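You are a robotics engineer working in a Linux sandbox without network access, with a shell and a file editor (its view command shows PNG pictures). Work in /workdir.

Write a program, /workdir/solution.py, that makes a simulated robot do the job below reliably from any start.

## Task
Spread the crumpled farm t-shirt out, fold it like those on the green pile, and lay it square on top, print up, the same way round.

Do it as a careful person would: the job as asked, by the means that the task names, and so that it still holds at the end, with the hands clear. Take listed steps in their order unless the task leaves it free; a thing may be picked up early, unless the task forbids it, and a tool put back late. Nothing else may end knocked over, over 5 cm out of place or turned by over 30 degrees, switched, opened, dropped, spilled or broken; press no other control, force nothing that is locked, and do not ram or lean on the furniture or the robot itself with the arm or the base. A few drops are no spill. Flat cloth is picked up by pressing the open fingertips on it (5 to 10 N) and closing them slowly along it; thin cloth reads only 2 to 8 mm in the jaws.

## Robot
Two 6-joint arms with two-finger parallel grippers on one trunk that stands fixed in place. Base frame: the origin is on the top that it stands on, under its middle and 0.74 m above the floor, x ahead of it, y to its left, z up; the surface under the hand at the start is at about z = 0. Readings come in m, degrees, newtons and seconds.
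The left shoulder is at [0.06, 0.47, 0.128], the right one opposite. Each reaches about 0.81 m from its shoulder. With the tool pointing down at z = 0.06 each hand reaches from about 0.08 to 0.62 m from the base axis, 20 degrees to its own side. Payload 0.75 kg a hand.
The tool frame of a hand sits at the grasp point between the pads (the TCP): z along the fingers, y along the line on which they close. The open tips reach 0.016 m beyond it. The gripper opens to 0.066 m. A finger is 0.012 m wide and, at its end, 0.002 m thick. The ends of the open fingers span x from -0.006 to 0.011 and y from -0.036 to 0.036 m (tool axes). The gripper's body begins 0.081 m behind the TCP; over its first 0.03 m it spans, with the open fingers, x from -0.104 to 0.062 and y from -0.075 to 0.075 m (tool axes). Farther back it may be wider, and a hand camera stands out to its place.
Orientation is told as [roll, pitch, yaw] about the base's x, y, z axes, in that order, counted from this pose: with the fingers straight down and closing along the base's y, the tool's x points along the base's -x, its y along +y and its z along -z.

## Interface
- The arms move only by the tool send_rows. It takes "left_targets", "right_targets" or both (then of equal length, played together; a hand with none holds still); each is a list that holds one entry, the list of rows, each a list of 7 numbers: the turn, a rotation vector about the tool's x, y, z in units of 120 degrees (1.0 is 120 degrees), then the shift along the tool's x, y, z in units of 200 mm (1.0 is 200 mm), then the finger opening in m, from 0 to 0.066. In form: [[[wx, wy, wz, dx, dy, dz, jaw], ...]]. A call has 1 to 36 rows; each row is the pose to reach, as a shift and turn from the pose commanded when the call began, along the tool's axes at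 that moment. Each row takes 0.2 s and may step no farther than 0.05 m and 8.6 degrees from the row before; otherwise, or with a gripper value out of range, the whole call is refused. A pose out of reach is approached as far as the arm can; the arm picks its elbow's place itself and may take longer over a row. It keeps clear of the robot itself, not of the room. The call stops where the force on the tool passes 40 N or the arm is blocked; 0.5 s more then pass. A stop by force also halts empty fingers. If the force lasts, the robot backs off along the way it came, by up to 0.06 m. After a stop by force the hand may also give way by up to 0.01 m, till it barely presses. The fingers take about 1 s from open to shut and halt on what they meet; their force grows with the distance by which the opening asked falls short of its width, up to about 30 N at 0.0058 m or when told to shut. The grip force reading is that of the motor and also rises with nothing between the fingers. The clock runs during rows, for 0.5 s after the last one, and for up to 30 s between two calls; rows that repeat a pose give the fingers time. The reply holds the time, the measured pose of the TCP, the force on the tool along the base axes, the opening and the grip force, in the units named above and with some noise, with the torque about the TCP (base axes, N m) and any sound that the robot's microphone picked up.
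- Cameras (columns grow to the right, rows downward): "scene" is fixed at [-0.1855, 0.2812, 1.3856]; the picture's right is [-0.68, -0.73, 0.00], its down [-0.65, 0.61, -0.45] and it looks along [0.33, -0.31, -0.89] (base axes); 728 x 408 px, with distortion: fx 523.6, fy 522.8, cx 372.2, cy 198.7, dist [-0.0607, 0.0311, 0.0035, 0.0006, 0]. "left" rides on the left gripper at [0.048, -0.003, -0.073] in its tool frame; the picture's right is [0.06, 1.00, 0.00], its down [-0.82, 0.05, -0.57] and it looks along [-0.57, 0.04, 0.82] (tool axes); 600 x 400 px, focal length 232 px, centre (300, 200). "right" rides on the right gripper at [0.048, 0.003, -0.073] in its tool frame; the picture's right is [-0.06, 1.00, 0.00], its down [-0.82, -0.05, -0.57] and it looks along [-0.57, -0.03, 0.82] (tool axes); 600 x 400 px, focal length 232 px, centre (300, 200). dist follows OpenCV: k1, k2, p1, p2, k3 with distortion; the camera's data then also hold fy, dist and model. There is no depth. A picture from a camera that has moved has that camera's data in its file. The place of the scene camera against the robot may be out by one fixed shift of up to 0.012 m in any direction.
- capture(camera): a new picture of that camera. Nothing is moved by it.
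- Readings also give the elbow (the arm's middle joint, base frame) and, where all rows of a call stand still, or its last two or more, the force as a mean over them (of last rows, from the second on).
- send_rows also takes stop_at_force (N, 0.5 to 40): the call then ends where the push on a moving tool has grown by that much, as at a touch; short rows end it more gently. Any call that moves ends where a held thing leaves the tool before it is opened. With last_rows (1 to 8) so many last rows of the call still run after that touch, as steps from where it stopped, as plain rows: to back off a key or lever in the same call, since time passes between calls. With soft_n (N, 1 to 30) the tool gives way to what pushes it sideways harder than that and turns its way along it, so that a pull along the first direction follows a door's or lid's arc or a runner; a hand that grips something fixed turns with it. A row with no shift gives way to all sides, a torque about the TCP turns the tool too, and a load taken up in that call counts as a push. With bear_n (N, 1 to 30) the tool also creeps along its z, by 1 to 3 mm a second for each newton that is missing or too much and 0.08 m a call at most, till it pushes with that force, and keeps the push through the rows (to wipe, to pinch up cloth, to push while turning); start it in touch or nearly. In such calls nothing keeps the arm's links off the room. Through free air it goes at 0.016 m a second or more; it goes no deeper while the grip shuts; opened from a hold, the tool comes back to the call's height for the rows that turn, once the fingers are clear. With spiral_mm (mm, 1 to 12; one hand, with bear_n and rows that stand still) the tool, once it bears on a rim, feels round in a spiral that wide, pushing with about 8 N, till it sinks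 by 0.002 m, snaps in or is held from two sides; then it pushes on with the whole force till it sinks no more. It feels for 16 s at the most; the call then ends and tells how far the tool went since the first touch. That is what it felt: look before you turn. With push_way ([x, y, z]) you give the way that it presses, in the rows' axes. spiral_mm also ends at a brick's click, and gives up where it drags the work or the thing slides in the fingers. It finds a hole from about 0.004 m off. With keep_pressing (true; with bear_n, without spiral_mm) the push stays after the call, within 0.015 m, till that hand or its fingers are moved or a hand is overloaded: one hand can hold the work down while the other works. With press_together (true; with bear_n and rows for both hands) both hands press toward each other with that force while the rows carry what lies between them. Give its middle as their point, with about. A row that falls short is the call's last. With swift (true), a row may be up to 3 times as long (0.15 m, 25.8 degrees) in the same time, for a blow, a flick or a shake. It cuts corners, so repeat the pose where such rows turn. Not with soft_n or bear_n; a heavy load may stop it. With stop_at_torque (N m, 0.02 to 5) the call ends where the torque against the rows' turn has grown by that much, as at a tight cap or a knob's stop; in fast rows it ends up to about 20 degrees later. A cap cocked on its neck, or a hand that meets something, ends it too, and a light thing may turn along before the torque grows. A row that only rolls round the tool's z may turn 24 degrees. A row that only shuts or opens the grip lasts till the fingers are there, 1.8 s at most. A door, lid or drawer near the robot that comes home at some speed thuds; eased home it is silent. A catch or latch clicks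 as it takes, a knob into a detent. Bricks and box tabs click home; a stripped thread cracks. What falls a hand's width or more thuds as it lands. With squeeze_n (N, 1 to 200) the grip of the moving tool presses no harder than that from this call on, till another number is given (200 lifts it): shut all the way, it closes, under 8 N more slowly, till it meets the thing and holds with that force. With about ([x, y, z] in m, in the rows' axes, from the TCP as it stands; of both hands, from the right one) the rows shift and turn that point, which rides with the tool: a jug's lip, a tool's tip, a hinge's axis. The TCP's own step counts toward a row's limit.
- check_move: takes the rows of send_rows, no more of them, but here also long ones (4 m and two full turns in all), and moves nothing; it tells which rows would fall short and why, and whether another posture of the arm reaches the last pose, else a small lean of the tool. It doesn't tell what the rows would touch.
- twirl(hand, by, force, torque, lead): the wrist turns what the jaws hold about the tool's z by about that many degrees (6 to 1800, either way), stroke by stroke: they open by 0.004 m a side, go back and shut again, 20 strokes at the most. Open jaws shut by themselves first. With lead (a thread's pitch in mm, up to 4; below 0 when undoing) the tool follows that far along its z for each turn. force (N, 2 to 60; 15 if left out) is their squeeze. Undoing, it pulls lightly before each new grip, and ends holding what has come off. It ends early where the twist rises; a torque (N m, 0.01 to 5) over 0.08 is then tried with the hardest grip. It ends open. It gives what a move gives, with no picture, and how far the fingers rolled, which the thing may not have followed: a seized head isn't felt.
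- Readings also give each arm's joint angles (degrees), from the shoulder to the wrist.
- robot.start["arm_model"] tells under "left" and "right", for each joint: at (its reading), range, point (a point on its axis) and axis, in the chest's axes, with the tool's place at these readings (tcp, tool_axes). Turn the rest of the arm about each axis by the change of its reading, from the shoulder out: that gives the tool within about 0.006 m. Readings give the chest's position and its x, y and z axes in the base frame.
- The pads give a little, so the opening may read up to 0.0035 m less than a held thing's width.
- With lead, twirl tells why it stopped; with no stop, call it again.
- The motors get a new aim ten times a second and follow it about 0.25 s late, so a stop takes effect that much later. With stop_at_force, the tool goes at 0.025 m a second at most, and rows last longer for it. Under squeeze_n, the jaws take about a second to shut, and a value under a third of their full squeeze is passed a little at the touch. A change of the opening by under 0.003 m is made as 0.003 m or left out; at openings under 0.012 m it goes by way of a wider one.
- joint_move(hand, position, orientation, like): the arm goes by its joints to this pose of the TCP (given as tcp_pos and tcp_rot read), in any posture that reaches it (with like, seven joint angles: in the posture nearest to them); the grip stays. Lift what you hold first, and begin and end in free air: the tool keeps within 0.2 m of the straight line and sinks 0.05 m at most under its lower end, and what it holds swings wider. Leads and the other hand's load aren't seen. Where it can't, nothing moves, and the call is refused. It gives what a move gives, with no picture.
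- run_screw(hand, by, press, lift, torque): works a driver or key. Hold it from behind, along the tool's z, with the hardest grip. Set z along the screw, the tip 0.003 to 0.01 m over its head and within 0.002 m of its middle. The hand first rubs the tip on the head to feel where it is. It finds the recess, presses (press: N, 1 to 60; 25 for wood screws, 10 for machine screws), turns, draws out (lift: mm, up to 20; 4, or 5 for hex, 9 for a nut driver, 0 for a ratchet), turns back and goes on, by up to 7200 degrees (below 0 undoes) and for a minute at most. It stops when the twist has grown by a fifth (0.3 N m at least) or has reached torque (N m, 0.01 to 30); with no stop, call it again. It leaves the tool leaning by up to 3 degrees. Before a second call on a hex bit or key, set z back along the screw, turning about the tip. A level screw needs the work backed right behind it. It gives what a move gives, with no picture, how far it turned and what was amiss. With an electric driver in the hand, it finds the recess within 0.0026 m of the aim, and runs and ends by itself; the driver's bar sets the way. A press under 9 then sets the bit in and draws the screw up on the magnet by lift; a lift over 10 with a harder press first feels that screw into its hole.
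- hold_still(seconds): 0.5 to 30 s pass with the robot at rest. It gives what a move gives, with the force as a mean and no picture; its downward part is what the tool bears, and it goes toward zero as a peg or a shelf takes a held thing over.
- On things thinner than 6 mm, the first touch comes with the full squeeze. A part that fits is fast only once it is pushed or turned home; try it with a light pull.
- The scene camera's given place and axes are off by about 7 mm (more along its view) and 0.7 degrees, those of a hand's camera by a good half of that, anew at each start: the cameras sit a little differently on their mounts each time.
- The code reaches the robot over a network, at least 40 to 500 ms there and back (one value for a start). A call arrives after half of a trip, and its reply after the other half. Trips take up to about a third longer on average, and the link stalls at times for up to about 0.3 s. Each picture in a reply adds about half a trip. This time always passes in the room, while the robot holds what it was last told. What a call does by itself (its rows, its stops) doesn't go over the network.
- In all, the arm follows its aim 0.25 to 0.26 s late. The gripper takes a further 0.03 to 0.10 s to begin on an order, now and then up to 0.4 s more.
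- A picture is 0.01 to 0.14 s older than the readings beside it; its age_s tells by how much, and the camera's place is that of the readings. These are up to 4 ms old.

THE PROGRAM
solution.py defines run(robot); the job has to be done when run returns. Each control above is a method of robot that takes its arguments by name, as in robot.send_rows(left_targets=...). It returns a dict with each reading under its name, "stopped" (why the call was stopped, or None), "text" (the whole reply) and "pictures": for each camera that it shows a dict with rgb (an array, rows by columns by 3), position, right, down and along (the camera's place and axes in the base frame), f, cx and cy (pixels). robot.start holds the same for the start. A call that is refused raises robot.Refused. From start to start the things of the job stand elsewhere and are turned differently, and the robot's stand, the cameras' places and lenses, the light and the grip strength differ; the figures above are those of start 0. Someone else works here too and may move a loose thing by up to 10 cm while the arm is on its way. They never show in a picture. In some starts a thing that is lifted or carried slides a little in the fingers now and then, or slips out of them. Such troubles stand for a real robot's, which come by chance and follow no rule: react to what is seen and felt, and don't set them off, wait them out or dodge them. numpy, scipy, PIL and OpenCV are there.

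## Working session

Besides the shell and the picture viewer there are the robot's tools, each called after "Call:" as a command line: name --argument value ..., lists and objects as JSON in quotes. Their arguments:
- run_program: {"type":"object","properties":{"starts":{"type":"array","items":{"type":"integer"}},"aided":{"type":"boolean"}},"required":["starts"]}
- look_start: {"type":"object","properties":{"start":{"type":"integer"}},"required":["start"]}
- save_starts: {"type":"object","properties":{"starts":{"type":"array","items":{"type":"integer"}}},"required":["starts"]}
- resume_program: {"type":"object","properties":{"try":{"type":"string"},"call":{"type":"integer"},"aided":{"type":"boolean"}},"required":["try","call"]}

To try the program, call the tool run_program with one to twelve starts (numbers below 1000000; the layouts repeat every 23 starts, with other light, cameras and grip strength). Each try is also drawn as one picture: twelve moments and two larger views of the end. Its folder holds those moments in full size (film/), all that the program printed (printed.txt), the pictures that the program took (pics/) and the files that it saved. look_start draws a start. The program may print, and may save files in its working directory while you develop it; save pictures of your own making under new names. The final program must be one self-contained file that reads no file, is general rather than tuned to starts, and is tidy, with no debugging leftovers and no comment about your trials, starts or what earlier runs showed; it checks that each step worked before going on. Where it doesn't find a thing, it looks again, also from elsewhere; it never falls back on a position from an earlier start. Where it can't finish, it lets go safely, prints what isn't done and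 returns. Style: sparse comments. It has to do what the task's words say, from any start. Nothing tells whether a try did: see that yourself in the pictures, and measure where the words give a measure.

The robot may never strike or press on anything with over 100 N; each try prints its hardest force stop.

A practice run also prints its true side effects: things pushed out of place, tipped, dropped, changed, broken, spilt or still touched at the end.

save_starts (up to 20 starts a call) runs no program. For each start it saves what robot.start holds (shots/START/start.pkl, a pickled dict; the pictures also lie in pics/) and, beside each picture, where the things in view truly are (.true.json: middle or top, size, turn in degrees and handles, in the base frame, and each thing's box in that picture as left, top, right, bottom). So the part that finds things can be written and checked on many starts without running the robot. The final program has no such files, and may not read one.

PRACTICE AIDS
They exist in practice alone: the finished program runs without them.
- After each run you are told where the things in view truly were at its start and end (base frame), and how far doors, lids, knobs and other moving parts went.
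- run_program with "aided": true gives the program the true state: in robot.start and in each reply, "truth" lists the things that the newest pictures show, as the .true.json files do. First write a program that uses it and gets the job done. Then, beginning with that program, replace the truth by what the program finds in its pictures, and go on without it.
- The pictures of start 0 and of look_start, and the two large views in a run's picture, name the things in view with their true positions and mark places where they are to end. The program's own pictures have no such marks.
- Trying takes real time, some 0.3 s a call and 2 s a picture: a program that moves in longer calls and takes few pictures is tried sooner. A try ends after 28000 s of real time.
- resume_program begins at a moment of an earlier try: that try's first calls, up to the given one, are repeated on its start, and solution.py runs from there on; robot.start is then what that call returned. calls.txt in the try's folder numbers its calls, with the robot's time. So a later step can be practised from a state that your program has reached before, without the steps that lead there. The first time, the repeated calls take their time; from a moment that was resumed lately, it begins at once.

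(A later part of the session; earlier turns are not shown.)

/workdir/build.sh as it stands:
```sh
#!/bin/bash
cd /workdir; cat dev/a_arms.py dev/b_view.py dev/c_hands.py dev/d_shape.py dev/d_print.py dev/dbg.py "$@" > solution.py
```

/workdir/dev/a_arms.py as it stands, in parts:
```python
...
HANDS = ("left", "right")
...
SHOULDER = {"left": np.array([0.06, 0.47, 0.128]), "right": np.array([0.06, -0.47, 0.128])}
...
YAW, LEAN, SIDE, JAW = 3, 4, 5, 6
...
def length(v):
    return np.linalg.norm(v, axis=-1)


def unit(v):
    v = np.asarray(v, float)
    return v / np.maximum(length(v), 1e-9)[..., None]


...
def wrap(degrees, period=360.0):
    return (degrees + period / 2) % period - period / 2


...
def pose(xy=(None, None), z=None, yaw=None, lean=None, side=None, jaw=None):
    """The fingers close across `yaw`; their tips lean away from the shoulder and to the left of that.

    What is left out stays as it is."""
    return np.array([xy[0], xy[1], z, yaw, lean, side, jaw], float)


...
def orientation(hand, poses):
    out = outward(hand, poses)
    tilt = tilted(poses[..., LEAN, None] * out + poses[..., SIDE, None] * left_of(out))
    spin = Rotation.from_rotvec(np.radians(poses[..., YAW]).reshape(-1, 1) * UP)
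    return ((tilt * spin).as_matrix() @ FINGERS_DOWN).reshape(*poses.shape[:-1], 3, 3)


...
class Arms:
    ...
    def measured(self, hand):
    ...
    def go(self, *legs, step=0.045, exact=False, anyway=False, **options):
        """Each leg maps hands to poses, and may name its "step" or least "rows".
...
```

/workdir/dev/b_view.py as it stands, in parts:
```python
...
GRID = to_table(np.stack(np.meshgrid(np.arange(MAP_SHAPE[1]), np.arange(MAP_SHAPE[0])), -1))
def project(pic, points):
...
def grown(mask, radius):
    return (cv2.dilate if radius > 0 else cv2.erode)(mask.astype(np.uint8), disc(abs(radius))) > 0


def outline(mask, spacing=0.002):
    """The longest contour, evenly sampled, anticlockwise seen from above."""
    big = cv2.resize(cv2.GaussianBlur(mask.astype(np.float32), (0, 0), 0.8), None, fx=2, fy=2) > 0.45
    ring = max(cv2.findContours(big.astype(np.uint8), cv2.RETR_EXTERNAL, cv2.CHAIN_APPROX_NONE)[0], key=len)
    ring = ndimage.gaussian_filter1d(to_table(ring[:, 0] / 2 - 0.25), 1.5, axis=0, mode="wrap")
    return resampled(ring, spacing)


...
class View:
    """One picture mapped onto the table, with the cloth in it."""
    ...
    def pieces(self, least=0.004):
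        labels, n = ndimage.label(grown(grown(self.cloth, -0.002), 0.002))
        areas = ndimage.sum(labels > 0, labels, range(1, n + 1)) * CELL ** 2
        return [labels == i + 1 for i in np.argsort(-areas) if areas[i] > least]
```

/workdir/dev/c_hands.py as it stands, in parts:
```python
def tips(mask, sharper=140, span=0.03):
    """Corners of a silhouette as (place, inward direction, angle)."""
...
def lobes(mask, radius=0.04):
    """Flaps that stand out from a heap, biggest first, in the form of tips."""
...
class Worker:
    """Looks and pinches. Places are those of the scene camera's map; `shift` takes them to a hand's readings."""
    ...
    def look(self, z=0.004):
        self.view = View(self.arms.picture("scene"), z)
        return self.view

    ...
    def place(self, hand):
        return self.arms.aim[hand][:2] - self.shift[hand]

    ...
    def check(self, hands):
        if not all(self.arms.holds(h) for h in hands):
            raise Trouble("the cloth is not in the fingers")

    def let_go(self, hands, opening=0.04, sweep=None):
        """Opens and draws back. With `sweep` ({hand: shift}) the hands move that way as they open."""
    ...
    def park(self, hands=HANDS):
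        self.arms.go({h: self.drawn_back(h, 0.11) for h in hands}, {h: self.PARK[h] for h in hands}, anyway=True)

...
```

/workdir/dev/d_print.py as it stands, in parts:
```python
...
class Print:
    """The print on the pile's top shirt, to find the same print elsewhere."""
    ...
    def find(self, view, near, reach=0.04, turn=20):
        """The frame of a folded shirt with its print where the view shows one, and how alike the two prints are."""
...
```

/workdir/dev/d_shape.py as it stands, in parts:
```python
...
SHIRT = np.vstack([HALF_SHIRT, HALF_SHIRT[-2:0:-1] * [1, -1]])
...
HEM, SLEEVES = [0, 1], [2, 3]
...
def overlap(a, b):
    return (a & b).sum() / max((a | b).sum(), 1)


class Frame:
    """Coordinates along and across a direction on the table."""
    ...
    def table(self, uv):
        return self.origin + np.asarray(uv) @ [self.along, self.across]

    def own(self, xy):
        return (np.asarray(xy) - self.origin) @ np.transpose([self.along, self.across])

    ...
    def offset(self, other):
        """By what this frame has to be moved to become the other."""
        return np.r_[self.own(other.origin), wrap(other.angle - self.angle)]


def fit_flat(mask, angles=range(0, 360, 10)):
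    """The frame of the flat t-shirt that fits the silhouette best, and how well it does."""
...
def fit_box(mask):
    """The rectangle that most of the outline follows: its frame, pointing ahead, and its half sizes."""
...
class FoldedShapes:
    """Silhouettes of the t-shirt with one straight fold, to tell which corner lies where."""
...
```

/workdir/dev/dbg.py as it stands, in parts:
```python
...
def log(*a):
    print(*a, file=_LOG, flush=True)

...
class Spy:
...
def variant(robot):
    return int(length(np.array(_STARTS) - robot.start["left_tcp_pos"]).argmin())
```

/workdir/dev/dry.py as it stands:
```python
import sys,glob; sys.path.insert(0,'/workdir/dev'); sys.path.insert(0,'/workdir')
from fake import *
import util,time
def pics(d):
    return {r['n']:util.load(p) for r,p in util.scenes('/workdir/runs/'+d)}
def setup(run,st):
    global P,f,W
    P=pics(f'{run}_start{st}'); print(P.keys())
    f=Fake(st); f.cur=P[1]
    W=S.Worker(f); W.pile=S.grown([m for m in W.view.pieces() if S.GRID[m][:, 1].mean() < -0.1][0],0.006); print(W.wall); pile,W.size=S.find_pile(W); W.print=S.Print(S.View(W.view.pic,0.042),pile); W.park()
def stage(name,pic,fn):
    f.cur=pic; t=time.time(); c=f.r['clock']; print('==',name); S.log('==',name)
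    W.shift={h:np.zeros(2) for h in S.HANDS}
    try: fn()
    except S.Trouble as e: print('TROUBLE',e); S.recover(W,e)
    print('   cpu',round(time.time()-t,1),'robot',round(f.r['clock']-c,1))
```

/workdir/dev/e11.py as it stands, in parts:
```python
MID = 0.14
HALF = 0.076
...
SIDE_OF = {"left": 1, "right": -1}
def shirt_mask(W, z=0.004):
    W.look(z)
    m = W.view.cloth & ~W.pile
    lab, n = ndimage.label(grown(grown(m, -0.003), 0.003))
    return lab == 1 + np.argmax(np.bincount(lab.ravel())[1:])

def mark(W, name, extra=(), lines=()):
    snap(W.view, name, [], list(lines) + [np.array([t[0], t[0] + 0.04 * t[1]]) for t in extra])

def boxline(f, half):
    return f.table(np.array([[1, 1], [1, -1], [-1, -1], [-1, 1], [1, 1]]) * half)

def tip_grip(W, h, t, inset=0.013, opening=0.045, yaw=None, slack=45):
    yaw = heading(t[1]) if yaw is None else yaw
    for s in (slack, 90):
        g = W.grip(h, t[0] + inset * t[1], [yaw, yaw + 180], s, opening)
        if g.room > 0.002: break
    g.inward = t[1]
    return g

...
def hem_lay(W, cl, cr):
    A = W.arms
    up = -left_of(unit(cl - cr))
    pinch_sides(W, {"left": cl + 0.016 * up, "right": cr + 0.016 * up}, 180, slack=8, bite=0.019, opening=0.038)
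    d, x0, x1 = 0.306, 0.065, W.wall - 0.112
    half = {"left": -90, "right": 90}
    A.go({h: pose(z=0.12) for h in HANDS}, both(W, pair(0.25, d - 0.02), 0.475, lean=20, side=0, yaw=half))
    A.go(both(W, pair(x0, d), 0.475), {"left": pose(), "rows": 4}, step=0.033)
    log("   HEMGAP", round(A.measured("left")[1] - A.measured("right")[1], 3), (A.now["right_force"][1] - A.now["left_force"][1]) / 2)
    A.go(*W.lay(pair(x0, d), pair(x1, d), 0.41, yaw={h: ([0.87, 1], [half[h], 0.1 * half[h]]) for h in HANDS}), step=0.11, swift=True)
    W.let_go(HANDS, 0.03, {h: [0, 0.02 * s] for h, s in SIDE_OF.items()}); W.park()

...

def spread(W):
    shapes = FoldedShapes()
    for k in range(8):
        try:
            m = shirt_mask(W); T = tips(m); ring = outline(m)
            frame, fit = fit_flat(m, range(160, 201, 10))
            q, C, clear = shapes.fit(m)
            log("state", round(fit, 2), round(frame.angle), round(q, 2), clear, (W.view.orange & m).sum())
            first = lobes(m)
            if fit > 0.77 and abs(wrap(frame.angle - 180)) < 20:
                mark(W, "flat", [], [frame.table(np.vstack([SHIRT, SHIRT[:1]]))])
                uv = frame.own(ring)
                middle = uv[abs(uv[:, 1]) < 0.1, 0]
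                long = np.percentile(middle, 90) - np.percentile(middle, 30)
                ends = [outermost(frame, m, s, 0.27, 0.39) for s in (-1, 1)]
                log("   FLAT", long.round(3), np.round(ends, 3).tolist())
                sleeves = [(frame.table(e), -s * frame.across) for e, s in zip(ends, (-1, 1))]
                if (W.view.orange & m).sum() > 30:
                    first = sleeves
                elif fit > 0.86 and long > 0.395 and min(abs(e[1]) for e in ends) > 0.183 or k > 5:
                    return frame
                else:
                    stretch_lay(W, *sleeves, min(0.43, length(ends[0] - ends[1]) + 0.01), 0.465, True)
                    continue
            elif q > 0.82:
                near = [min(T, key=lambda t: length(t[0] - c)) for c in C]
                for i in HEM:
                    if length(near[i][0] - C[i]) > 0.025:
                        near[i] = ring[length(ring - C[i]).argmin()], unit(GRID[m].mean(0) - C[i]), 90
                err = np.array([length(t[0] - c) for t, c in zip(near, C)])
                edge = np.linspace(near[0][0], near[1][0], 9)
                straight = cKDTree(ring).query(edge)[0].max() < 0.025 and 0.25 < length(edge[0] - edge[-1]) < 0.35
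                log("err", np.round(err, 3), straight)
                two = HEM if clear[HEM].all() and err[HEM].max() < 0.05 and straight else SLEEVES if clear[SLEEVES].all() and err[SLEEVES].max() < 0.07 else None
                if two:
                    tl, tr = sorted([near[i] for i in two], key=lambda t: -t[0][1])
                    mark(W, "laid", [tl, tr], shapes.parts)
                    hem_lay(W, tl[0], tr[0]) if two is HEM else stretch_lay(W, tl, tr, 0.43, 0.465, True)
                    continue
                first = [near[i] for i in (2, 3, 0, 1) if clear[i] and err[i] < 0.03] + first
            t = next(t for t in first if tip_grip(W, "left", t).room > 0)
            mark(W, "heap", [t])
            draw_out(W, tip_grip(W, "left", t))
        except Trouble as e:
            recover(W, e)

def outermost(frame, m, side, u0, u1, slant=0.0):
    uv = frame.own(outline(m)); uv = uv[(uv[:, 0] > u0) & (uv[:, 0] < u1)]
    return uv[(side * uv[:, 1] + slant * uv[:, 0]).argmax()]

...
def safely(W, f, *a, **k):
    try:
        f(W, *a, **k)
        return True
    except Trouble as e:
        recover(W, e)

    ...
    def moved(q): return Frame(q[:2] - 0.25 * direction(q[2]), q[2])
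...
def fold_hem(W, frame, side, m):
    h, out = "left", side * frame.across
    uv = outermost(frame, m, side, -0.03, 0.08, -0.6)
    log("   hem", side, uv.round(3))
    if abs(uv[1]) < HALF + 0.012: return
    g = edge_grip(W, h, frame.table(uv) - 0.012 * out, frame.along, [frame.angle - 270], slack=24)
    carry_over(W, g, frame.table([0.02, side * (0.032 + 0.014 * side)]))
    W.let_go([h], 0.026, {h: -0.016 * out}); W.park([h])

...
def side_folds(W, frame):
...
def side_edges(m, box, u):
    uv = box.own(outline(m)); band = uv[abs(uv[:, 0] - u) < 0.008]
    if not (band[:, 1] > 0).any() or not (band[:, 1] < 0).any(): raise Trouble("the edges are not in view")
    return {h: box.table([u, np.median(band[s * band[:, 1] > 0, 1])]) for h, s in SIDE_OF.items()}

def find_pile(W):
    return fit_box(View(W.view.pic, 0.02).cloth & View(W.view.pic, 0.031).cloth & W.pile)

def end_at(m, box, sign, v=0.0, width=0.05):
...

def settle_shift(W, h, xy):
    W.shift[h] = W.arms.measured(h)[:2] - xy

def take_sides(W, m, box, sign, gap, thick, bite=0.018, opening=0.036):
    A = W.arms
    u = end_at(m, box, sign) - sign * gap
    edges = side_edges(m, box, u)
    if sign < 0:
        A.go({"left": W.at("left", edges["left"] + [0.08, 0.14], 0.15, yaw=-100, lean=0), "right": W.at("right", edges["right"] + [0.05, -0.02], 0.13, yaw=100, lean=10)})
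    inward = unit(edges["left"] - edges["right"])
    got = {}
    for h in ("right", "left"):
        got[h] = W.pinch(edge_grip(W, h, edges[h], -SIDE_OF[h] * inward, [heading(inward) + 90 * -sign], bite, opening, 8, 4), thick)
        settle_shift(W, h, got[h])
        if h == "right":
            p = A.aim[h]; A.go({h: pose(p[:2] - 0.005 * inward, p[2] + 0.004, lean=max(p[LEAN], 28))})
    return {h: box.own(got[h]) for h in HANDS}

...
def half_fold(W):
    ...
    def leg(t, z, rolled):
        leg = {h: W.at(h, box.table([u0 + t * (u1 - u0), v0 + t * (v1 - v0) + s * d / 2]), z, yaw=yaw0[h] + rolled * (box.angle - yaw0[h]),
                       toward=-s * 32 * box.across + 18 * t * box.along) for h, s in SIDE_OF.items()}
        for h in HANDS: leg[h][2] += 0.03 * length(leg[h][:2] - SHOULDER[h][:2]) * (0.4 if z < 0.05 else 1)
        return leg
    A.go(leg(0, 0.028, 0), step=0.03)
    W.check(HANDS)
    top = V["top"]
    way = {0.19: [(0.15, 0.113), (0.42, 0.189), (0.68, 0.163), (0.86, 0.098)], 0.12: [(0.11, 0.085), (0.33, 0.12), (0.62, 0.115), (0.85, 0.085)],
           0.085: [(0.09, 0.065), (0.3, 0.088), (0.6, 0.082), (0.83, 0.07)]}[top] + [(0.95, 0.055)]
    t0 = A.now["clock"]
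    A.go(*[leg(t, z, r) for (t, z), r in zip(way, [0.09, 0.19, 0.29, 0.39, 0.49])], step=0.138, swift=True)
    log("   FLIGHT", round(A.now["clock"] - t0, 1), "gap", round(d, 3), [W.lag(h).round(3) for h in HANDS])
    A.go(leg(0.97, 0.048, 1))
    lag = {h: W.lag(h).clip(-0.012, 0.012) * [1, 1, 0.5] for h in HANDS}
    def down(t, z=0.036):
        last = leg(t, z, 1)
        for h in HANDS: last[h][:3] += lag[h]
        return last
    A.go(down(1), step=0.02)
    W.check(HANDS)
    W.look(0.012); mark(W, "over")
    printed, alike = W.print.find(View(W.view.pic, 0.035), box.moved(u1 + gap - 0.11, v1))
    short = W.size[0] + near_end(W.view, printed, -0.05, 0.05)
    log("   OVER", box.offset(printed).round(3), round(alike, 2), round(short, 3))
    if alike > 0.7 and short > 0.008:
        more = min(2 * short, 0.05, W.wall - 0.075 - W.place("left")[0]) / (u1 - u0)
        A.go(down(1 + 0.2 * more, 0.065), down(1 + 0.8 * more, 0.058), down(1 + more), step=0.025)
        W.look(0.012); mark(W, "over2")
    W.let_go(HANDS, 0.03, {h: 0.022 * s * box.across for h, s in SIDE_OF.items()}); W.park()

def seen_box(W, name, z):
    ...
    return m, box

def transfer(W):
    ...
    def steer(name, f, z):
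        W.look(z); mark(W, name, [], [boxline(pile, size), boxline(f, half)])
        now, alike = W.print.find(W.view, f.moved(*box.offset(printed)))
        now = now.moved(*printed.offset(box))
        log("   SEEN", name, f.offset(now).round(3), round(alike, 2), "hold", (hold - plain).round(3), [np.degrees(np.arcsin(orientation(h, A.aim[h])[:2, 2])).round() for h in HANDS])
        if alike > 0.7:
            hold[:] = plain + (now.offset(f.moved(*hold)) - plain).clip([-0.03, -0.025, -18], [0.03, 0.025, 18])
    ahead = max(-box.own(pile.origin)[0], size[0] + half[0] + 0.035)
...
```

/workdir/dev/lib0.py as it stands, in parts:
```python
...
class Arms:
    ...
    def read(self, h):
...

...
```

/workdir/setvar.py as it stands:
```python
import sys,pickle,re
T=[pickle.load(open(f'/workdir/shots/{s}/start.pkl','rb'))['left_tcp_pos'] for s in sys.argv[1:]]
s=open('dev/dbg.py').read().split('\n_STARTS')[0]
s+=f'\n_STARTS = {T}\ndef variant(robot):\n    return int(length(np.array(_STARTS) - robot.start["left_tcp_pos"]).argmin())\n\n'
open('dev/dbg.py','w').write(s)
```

```bash
cd /workdir && python3 - <<'E'
s=open('dev/e11.py').read()
# spread with fallbacks
a=s.index('def spread(W):'); b=s.index('def outermost(')
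s=s[:a]+'''def spread(W):
    shapes, before, stuck = FoldedShapes(), None, 0
    for k in range(9):
        m = shirt_mask(W); T = tips(m); ring = outline(m)
        stuck = stuck + 1 if before is not None and overlap(m, before) > 0.9 else 0
        before = m
        frame, fit = fit_flat(m, range(160, 201, 10))
        q, C, clear = shapes.fit(m)
        log("state", round(fit, 2), round(frame.angle), round(q, 2), clear, (W.view.orange & m).sum(), stuck)
        first, plans = lobes(m), []
        if fit > 0.77 and abs(wrap(frame.angle - 180)) < 20:
            mark(W, "flat", [], [frame.table(np.vstack([SHIRT, SHIRT[:1]]))])
            uv = frame.own(ring)
            middle = uv[abs(uv[:, 1]) < 0.1, 0]
            long = np.percentile(middle, 90) - np.percentile(middle, 30)
            ends = [outermost(frame, m, s, 0.27, 0.39) for s in (-1, 1)]
            log("   FLAT", long.round(3), np.round(ends, 3).tolist())
            sleeves = [(frame.table(e), -s * frame.across) for e, s in zip(ends, (-1, 1))]
            if (W.view.orange & m).sum() < 30:
                if fit > 0.86 and long > 0.395 and min(abs(e[1]) for e in ends) > V["sleeve"] - 0.012 * max(k - 3, 0) or k > 6:
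                    return frame
                plans.append((stretch_lay, *sleeves, min(0.43, length(ends[0] - ends[1]) + 0.01), 0.465, True))
            first = sleeves
        elif q > 0.82:
            near = [min(T, key=lambda t: length(t[0] - c)) for c in C]
            for i in HEM:
                if length(near[i][0] - C[i]) > 0.025:
                    near[i] = ring[length(ring - C[i]).argmin()], unit(GRID[m].mean(0) - C[i]), 90
            err = np.array([length(t[0] - c) for t, c in zip(near, C)])
            edge = np.linspace(near[0][0], near[1][0], 9)
            straight = cKDTree(ring).query(edge)[0].max() < 0.025 and 0.25 < length(edge[0] - edge[-1]) < 0.35
            log("err", np.round(err, 3), straight)
            hem, sleeves = (sorted([near[i] for i in two], key=lambda t: -t[0][1]) for two in (HEM, SLEEVES))
            if clear[HEM].all() and err[HEM].max() < 0.05 and straight:
                plans.append((hem_lay, hem[0][0], hem[1][0]))
            if clear[SLEEVES].all() and err[SLEEVES].max() < 0.07:
                plans.append((stretch_lay, *sleeves, 0.43, 0.465, True))
            mark(W, "laid", hem + sleeves, shapes.parts)
            first = [near[i] for i in (2, 3, 0, 1) if clear[i] and err[i] < 0.03] + first
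        else:
            mark(W, "heap", first[:1])
        plans += [(draw_out, g) for g in (tip_grip(W, "left", t) for t in first + T) if g.room > 0]
        safely(W, *plans[stuck % len(plans)])

'''+s[b:]
s=s.replace('frame.table([0.02, side * (0.032 + 0.014 * side)])','frame.table([0.01 - 0.012 * side, side * (V["half"] - 0.044 + 0.012 * side)])')
s=s.replace('''    W.shift[h] = W.arms.measured(h)[:2] - xy
''','''    now = W.arms.measured(h)
    W.shift[h] = now[:2] + V["tip"] * orientation(h, now)[:2, 2] - xy
''')
s=s.replace('def take_sides(W, m, box, sign, gap, thick, bite=0.018, opening=0.036):','def take_sides(W, m, box, sign, gap, thick, bite=0.018, opening=0.036, dip=4):').replace('bite, opening, 8, 4), thick)','bite, opening, 8, dip), thick)')
a=s.index('    W.look(0.012); mark(W, "over")\n'); b=s.index('    W.let_go(HANDS, 0.03, {h: 0.022 * s * box.across')
s=s[:a]+s[b:]
s=s.replace('0.12: [(0.11, 0.085), (0.33, 0.12), (0.62, 0.115), (0.85, 0.085)]','0.135: [(0.12, 0.09), (0.35, 0.135), (0.64, 0.128), (0.86, 0.09)]').replace('if alike > 0.7:\n            hold','if alike > 0.55:\n            hold')
a=s.index('V = {}')
s=s[:a]+'''def tips_at(W, h, xy, z, toward, yaw):
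    p = W.at(h, xy - 0.014 * np.sin(np.radians(toward)), z, toward=toward, yaw=yaw)
    p[2] += 0.03 * length(p[:2] - SHOULDER[h][:2]) * (0.4 if z < 0.05 else 0.8)
    return p

def pitch(W, h, frame):
    return np.degrees(np.arcsin(orientation(h, W.arms.aim[h])[:2, 2] @ frame.along))

def trimmed(W, leg, share=(1, 1, 0.5)):
    return {h: p + np.r_[W.lag(h).clip(-0.012, 0.012) * share, 0, 0, 0, 0] for h, p in leg.items()}

def hem_over(W):
    A = W.arms
    m, box = seen_box(W, "STRIP", 0.007)
    neck, hem = end_at(m, box, -1), end_at(m, box, 1)
    v1 = box.own(sum(side_edges(m, box, neck + 0.06).values()) / 2)[1]
    got = take_sides(W, m, box, 1, 0.036, 0.006, 0.02, 0.038, 8)
    u0, v0 = np.mean([got[h] for h in HANDS], 0)
    u1 = neck + hem - u0 + 0.022
    d = got["left"][1] - got["right"][1] + 0.008
    yaw0, pitch0 = {h: A.aim[h][YAW] for h in HANDS}, {h: pitch(W, h, box) for h in HANDS}
    def leg(t, z):
        return {h: tips_at(W, h, box.table([u0 + t * (u1 - u0), v0 + t * (v1 - v0) + s * d / 2]), z,
                           -s * np.interp(t, [0, 0.15], [20, 32]) * box.across + (pitch0[h] * (1 - 1.7 * t) - 12 * t) * box.along,
                           np.interp(t, [0.05, 0.95], [yaw0[h], box.angle - 180 * s])) for h, s in SIDE_OF.items()}
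    arc = [((1 - np.cos(a)) / 2, np.sin(a)) for a in np.radians([20, 50, 80, 110, 140, 162])]
    A.go(*[leg(t, 0.022 + 0.018 * t + V["arc"] * (u0 - u1) * rise) for t, rise in arc], step=0.035)
    A.go(trimmed(W, leg(1, 0.04)), step=0.02)
    W.check(HANDS)
    W.look(0.012); mark(W, "over")
    W.let_go(HANDS, 0.03, {h: 0.022 * s * box.across for h, s in SIDE_OF.items()}); W.park()

def lay_on_pile(W):
    A = W.arms
    m, box = seen_box(W, "PACKET", 0.012); half = fit_box(m)[1]
    pile, size = find_pile(W)
    gap = V["gap"]
    tail = end_at(m, box, 1) - end_at(m, box, -1) - gap
    got = take_sides(W, m, box, -1, gap, 0.016, 0.028, 0.046, 12)
    u0, v0 = np.mean([got[h] for h in HANDS], 0)
    d = got["left"][1] - got["right"][1] + 0.006
    yaw0 = {h: A.aim[h][YAW] for h in HANDS}
    log("   HELD", round(tail, 3), round(d, 3), {h: round(pitch(W, h, box)) for h in HANDS})
    def held(f, z, pitched, left, right, rolled=1.0):
        return {h: tips_at(W, h, f.table([0, s * d / 2]), z, -s * lean * f.across + pitched * f.along, yaw0[h] + rolled * (f.angle - yaw0[h]))
                for (h, s), lean in zip(SIDE_OF.items(), (left, right))}
    top = 0.042 + tail + 0.035
    A.go(held(box.moved(u0 + 0.01, v0), 0.06, -8, 28, 28, 0), held(box.moved(u0 + 0.35 * tail, v0), 0.85 * tail, -15, 32, 32, 0.2),
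         held(box.moved(u0 + 0.7 * tail, v0), tail + 0.04, -15, 32, 32, 0.5), held(Frame([0.26, 0.0], pile.angle), top, -15, 32, 32, 1), step=0.035)
    W.check(HANDS)
    W.look(0.06); mark(W, "hang")
    aim, end = pile, size[0] - gap - 0.003
    for k in range(3):
        start = V["start"] - size[0]
        A.go(held(aim.moved(start + 0.1), top, -25, 40, 12), held(aim.moved(start), top, -38, 44, 0), step=0.035)
        lag = {h: W.lag(h).clip(-0.012, 0.012) * [0.5, 0.5, 1] for h in HANDS}
        if not k: W.look(0.06); mark(W, "above", [], [boxline(pile, size)])
        legs = [held(aim.moved(start + t * (end - start)), 0.062 + (tail - 0.012) * (1 - t ** 1.6) ** 0.62, -38 + 52 * t ** 1.5, 44 - 12 * t, 24 * t ** 2) for t in (0, 0.15, 0.35, 0.6, 0.8, 0.93, 1)]
        A.go(*[{h: p + np.r_[lag[h], 0, 0, 0, 0] for h, p in leg.items()} for leg in legs], step=0.025)
        W.check(HANDS)
        W.look(0.075); mark(W, "laid2", [], [boxline(pile, size)])
        now, alike = W.print.find(W.view, pile)
        off = pile.offset(now) + [0, 0, 2]
        log("   SEEN", k, off.round(3), round(alike, 2), "aim", pile.offset(aim).round(3), [W.lag(h).round(3) for h in HANDS])
        if alike < 0.6 or k == 2 or (k or V["once"]) and (abs(off) < [0.009, 0.008, 4]).all():
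            break
        A.go(held(aim.moved(end - 0.02), 0.12, 0, 34, 22), held(aim.moved(end - 0.07), 0.042 + tail - 0.01, -20, 40, 12), held(aim.moved(start + 0.07), top, -28, 42, 8), step=0.035)
        aim = aim.moved(*(-off).clip([-0.02, -0.02, -12], [0.02, 0.02, 12]))
    W.let_go(HANDS, 0.034, {h: 0.024 * s * pile.across for h, s in SIDE_OF.items()}); W.park()
    W.look(0.075); mark(W, "done", [], [boxline(pile, size)])
    now, alike = W.print.find(W.view, pile)
    log("   SEEN done", (pile.offset(now) + [0, 0, 2]).round(3), round(alike, 2))
    W.look(0.06); mark(W, "end", [], [boxline(pile, size)])

V = {}
def run(robot):
    robot = Spy(robot)
    W = Worker(robot); A = W.arms
    pm = [m for m in W.view.pieces() if GRID[m][:, 1].mean() < -0.1][0]
    W.pile = grown(pm, 0.006)
    pile, W.size = find_pile(W)
    W.print = Print(View(W.view.pic, 0.042), pile)
    k = variant(robot)
    B = k % 4 != 3
    V.update(top=0.135, half=(0.076, 0.081)[B and k // 4 == 1], high=0.13, tip=0.014 * B, sleeve=(0.183, 0.205)[k % 2], arc=(0.3, 0.36)[k // 2 % 2], gap=(0.05, 0.06, 0.05, 0)[k % 4], start=(0.025, 0.025, 0.04, 0)[k % 4], once=k > 5)
    log("variant", k, {n: V[n] for n in ("half", "arc", "gap", "start")})
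    frame = spread(W)
    if frame:
        side_folds(W, frame)
        if B: safely(W, hem_over) and safely(W, lay_on_pile)
        else: safely(W, half_fold) and safely(W, transfer)
'''
open('dev/e12.py','w').write(s)
E
./build.sh dev/e12.py; cat > /tmp/t5.py <<'E'
import sys; sys.path.insert(0,'/workdir/dev')
from dry import *
import dry,re,cv2
def at(run,st,key):
    L=open(f'/workdir/runs/{run}_start{st}/log.txt').read().split('\n')
    i=[k for k,l in enumerate(L) if l.startswith(key)][0]
    return int(L[i-1].split()[0][1:])
def halved(pic):
    # blank out the far half of the strip
    pic=dict(pic); rgb=pic['rgb'].copy(); v=S.View(pic); m=v.cloth&~dry.W.pile; x0=S.GRID[m][:,0].min()
    poly=S.project(pic,[[x0+0.225,0.0,0],[0.6,0.0,0],[0.6,0.3,0],[x0+0.225,0.3,0]])
    c=rgb[tuple(S.project(pic,[0.35,-0.05,0])[::-1].astype(int))]
    cv2.fillPoly(rgb,[poly.astype(np.int32)],c.tolist()); pic['rgb']=rgb; return pic
for st in (2,3,4,10,13):
    setup('017',st); P,f,W=dry.P,dry.f,dry.W
    S.V.update(top=0.135,high=0.13,half=0.07,tip=0.014,arc=0.33,gap=0.05,start=0.025,once=False)
    p=P[at('017',st,'STRIP')]
    stage('hem',p,lambda:S.hem_over(W))
    stage('lay',halved(p),lambda:S.lay_on_pile(W))
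E
python3 /tmp/t5.py 2>&1 | grep -v dict_keys; grep -E "grip|tight|HELD" /tmp/t/log.txt | head -40
```

```text
0.6339999999999999
== hem
t 7.4 rows 2 tight (0.005, 'right', 1, [0.49, 0.07, 0.03, 4.18, 36.72, -27.37, 0.0])
t 11.2 rows 15 tight (0.001, 'right', 9, [0.49, 0.09, 0.03, 4.18, 36.72, -27.37, 0.0])
t 20.4 rows 15 tight (0.003, 'left', 9, [0.5, 0.17, 0.03, -3.82, 17.88, 0.51, 0.0])
   cpu 1.1 robot 35.6
== lay
   cpu 2.4 robot 48.8
0.568
== hem
   cpu 1.8 robot 35.4
== lay
t 58.4 rows 15 tight (0.003, 'left', 9, [0.12, 0.19, 0.04, -180.75, 11.74, -2.46, 0.0])
   cpu 4.8 robot 58.8
0.6499999999999999
== hem
TROUBLE the cloth is out of reach
   cpu 0.2 robot 5.6
== lay
   cpu 3.3 robot 48.6
0.594
== hem
   cpu 1.6 robot 34.8
== lay
t 57.4 rows 15 tight (0.004, 'left', 9, [0.12, 0.22, 0.04, -181.2, 11.61, -3.03, 0.0])
   cpu 4.1 robot 58.0
0.606
== hem
t 19.6 rows 15 tight (0.005, 'left', 9, [0.47, 0.18, 0.03, 4.69, 13.45, 0.65, 0.0])
   cpu 1.4 robot 34.8
== lay
t 58.2 rows 15 tight (0.002, 'left', 9, [0.14, 0.19, 0.04, -182.86, 15.36, 7.21, 0.0])
   cpu 2.8 robot 50.0
   grip right [0.503, 0.074, 0.018, 4.181, 36.723, -27.375, 0.0] 0.003
   grip left [0.51, 0.189, 0.018, -3.819, 17.881, 0.513, 0.0] 0.015
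   grip right [0.174, 0.067, 0.018, 177.364, 11.839, 1.957, 0.0] 0.034
   grip left [0.181, 0.219, 0.018, -182.636, 10.549, -5.72, 0.0] 0.048
   HELD 0.169 0.113 {'left': 0, 'right': 3}
   grip right [0.434, 0.099, 0.018, 8.64, 33.392, -25.26, 0.0] 0.014
   grip left [0.433, 0.218, 0.018, 0.64, 11.147, -1.933, 0.0] 0.012
   grip right [0.109, 0.086, 0.018, 179.249, 10.767, 16.855, 0.0] 0.021
   grip left [0.111, 0.211, 0.018, -180.751, 11.744, -2.464, 0.0] 0.024
   HELD 0.171 0.084 {'left': 0, 'right': -14}
   grip right [0.523, 0.084, 0.018, 4.933, 40.241, -29.25, 0.0] -0.009
   grip right [0.202, 0.096, 0.018, 178.747, 11.7, 2.664, 0.0] 0.041
   grip left [0.205, 0.228, 0.018, -181.253, 10.045, -6.564, 0.0] 0.027
   HELD 0.17 0.091 {'left': 0, 'right': 4}
   grip right [0.45, 0.082, 0.018, 6.335, 33.204, -25.506, 0.0] 0.016
   grip left [0.454, 0.23, 0.018, -1.665, 14.389, -0.972, 0.0] 0.026
   grip right [0.114, 0.096, 0.018, 178.799, 11.379, 8.861, 0.0] 0.019
   grip left [0.117, 0.233, 0.018, -181.201, 11.611, -3.032, 0.0] 0.024
   HELD 0.165 0.098 {'left': 0, 'right': -7}
   grip right [0.466, 0.082, 0.018, 4.69, 32.948, -25.837, 0.0] 0.008
   grip left [0.472, 0.192, 0.018, 4.69, 13.448, 0.654, 0.0] 0.015
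   grip right [0.134, 0.086, 0.018, 177.136, 11.63, 4.975, 0.0] 0.02
   grip left [0.14, 0.208, 0.018, -182.864, 15.363, 7.211, 0.0] 0.018
   HELD 0.166 0.082 {'left': 12, 'right': -3}
```

```bash
cd /workdir && python3 - <<'E'
s=open('dev/e12.py').read()
s=s.replace('''        if h == "right":
            p = A.aim[h]; A.go({h: pose(p[:2] - 0.005 * inward, p[2] + 0.004, lean=max(p[LEAN], 28))})
    return {h: box.own''','''        if h == "right":
            A.go({h: W.at(h, W.place(h) - 0.005 * inward, A.aim[h][2] + 0.005, 26 * inward + 0.85 * pitch(W, h, box) * box.along)})
    return {h: box.own''')
s=s.replace('d, x0, x1 = 0.306, 0.065, W.wall - 0.112','d, x0, x1 = 0.306, 0.065, min(W.wall, 0.6) - 0.112')
s=s.replace('got = take_sides(W, m, box, 1, 0.036, 0.006, 0.02, 0.038, 8)','got = take_sides(W, m, box, 1, 0.038, 0.006, 0.02, 0.038, 13)')
s=s.replace('MID = 0.14','MID = 0.135')
open('dev/e12.py','w').write(s)
E
./build.sh dev/e12.py; python3 /tmp/t5.py 2>&1 | grep -v dict_keys | grep -v cpu; grep -E "grip|tight|HELD" /tmp/t/log.txt | head -12
cat > /tmp/t6.py <<'E'
import sys; sys.path.insert(0,'/workdir/dev')
from dry import *
import dry
S.V.update(top=0.135,high=0.13,half=0.07,tip=0.014,arc=0.33,gap=0.05,start=0.025,once=False,sleeve=0.2)
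setup('017',1); P,f,W=dry.P,dry.f,dry.W
stage('spread',P[sorted(P)[3]],lambda:S.spread(W))
E
python3 /tmp/t6.py | tail -5;  grep -E "state|trouble|grip" /tmp/t/log.txt | head -20
```

```text
0.6339999999999999
== hem
== lay
0.568
== hem
== lay
t 58.0 rows 15 tight (0.003, 'left', 9, [0.12, 0.19, 0.04, -180.75, 11.74, -2.46, 0.0])
0.6499999999999999
== hem
t 7.2 rows 3 tight (0.001, 'right', 2, [0.51, 0.08, 0.03, 4.93, 41.38, -23.5, 0.0])
t 11.0 rows 15 tight (0.001, 'right', 0, [0.51, 0.08, 0.03, 4.93, 41.38, -23.5, 0.0])
== lay
t 58.0 rows 15 tight (0.004, 'left', 9, [0.21, 0.21, 0.04, -181.25, 10.16, -6.38, 0.0])
0.594
== hem
== lay
0.606
== hem
== lay
t 58.2 rows 15 tight (0.002, 'left', 9, [0.14, 0.19, 0.04, -182.86, 14.0, 3.45, 0.0])
   grip right [0.501, 0.073, 0.018, 4.181, 38.022, -21.635, 0.0] 0.011
   grip left [0.508, 0.19, 0.018, -3.819, 20.251, -3.859, 0.0] 0.02
   grip right [0.174, 0.067, 0.018, 177.364, 11.839, 1.957, 0.0] 0.034
   grip left [0.181, 0.219, 0.018, -182.636, 10.549, -5.72, 0.0] 0.044
   HELD 0.169 0.113 {'left': 0, 'right': 0}
   grip right [0.432, 0.099, 0.018, 8.64, 34.814, -19.577, 0.0] 0.022
   grip left [0.431, 0.219, 0.018, 0.64, 17.302, -3.694, 0.0] 0.024
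   grip right [0.109, 0.086, 0.018, 179.249, 10.767, 16.855, 0.0] 0.021
   grip left [0.111, 0.211, 0.018, -180.751, 11.744, -2.464, 0.0] 0.023
   HELD 0.171 0.084 {'left': 0, 'right': -13}
   grip right [0.521, 0.084, 0.018, 4.933, 41.375, -23.501, 0.0] -0.001
   grip left [0.529, 0.221, 0.018, -3.067, 23.636, -3.219, 0.0] 0.026
dict_keys([1, 2, 12, 31, 47, 53, 59, 65, 71, 77])
0.604
== spread
   cpu 13.1 robot 476.0
state 0.53 205 0.92 [ True False  True  True] 0 0
   grip right [0.398, -0.097, 0.018, 48.903, 0.0, 0.0, 0.0] 0.066
   grip left [0.247, 0.173, 0.018, -34.462, 0.0, 0.0, 0.0] 0.085
state 0.53 205 0.92 [ True False  True  True] 0 1
   grip left [0.247, 0.173, 0.018, -34.462, 0.0, 0.0, 0.0] 0.085
   grip right [0.318, -0.025, 0.018, 45.78, 0.0, 0.0, 0.0] 0.068
   grip left [0.474, 0.372, 0.018, -83.043, 0.0, 0.0, 0.0] 0.047
state 0.53 205 0.92 [ True False  True  True] 0 2
   grip left [0.398, -0.097, 0.018, -95.097, 29.155, -21.118, 0.0] 0.023
   grip right [0.318, -0.025, 0.018, 45.78, 0.0, 0.0, 0.0] 0.068
   grip left [0.474, 0.372, 0.018, -83.043, 0.0, 0.0, 0.0] 0.047
state 0.53 205 0.92 [ True False  True  True] 0 3
   grip left [0.474, 0.372, 0.018, -83.043, 0.0, 0.0, 0.0] 0.047
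   grip right [0.318, -0.025, 0.018, 45.78, 0.0, 0.0, 0.0] 0.068
   grip left [0.474, 0.372, 0.018, -83.043, 0.0, 0.0, 0.0] 0.047
state 0.53 205 0.92 [ True False  True  True] 0 4
   grip left [0.474, 0.372, 0.018, -83.043, 0.0, 0.0, 0.0] 0.047
   grip right [0.318, -0.025, 0.018, 45.78, 0.0, 0.0, 0.0] 0.068
   grip left [0.474, 0.372, 0.018, -83.043, 0.0, 0.0, 0.0] 0.047
state 0.53 205 0.92 [ True False  True  True] 0 5
```

```bash
cd /workdir && python3 setvar.py 7 8 11 12 14 16 18 19 20 21 22 1 && ./build.sh dev/e12.py && python3 -c "import solution" && rm -f log.txt
```

```text
(no output)
```

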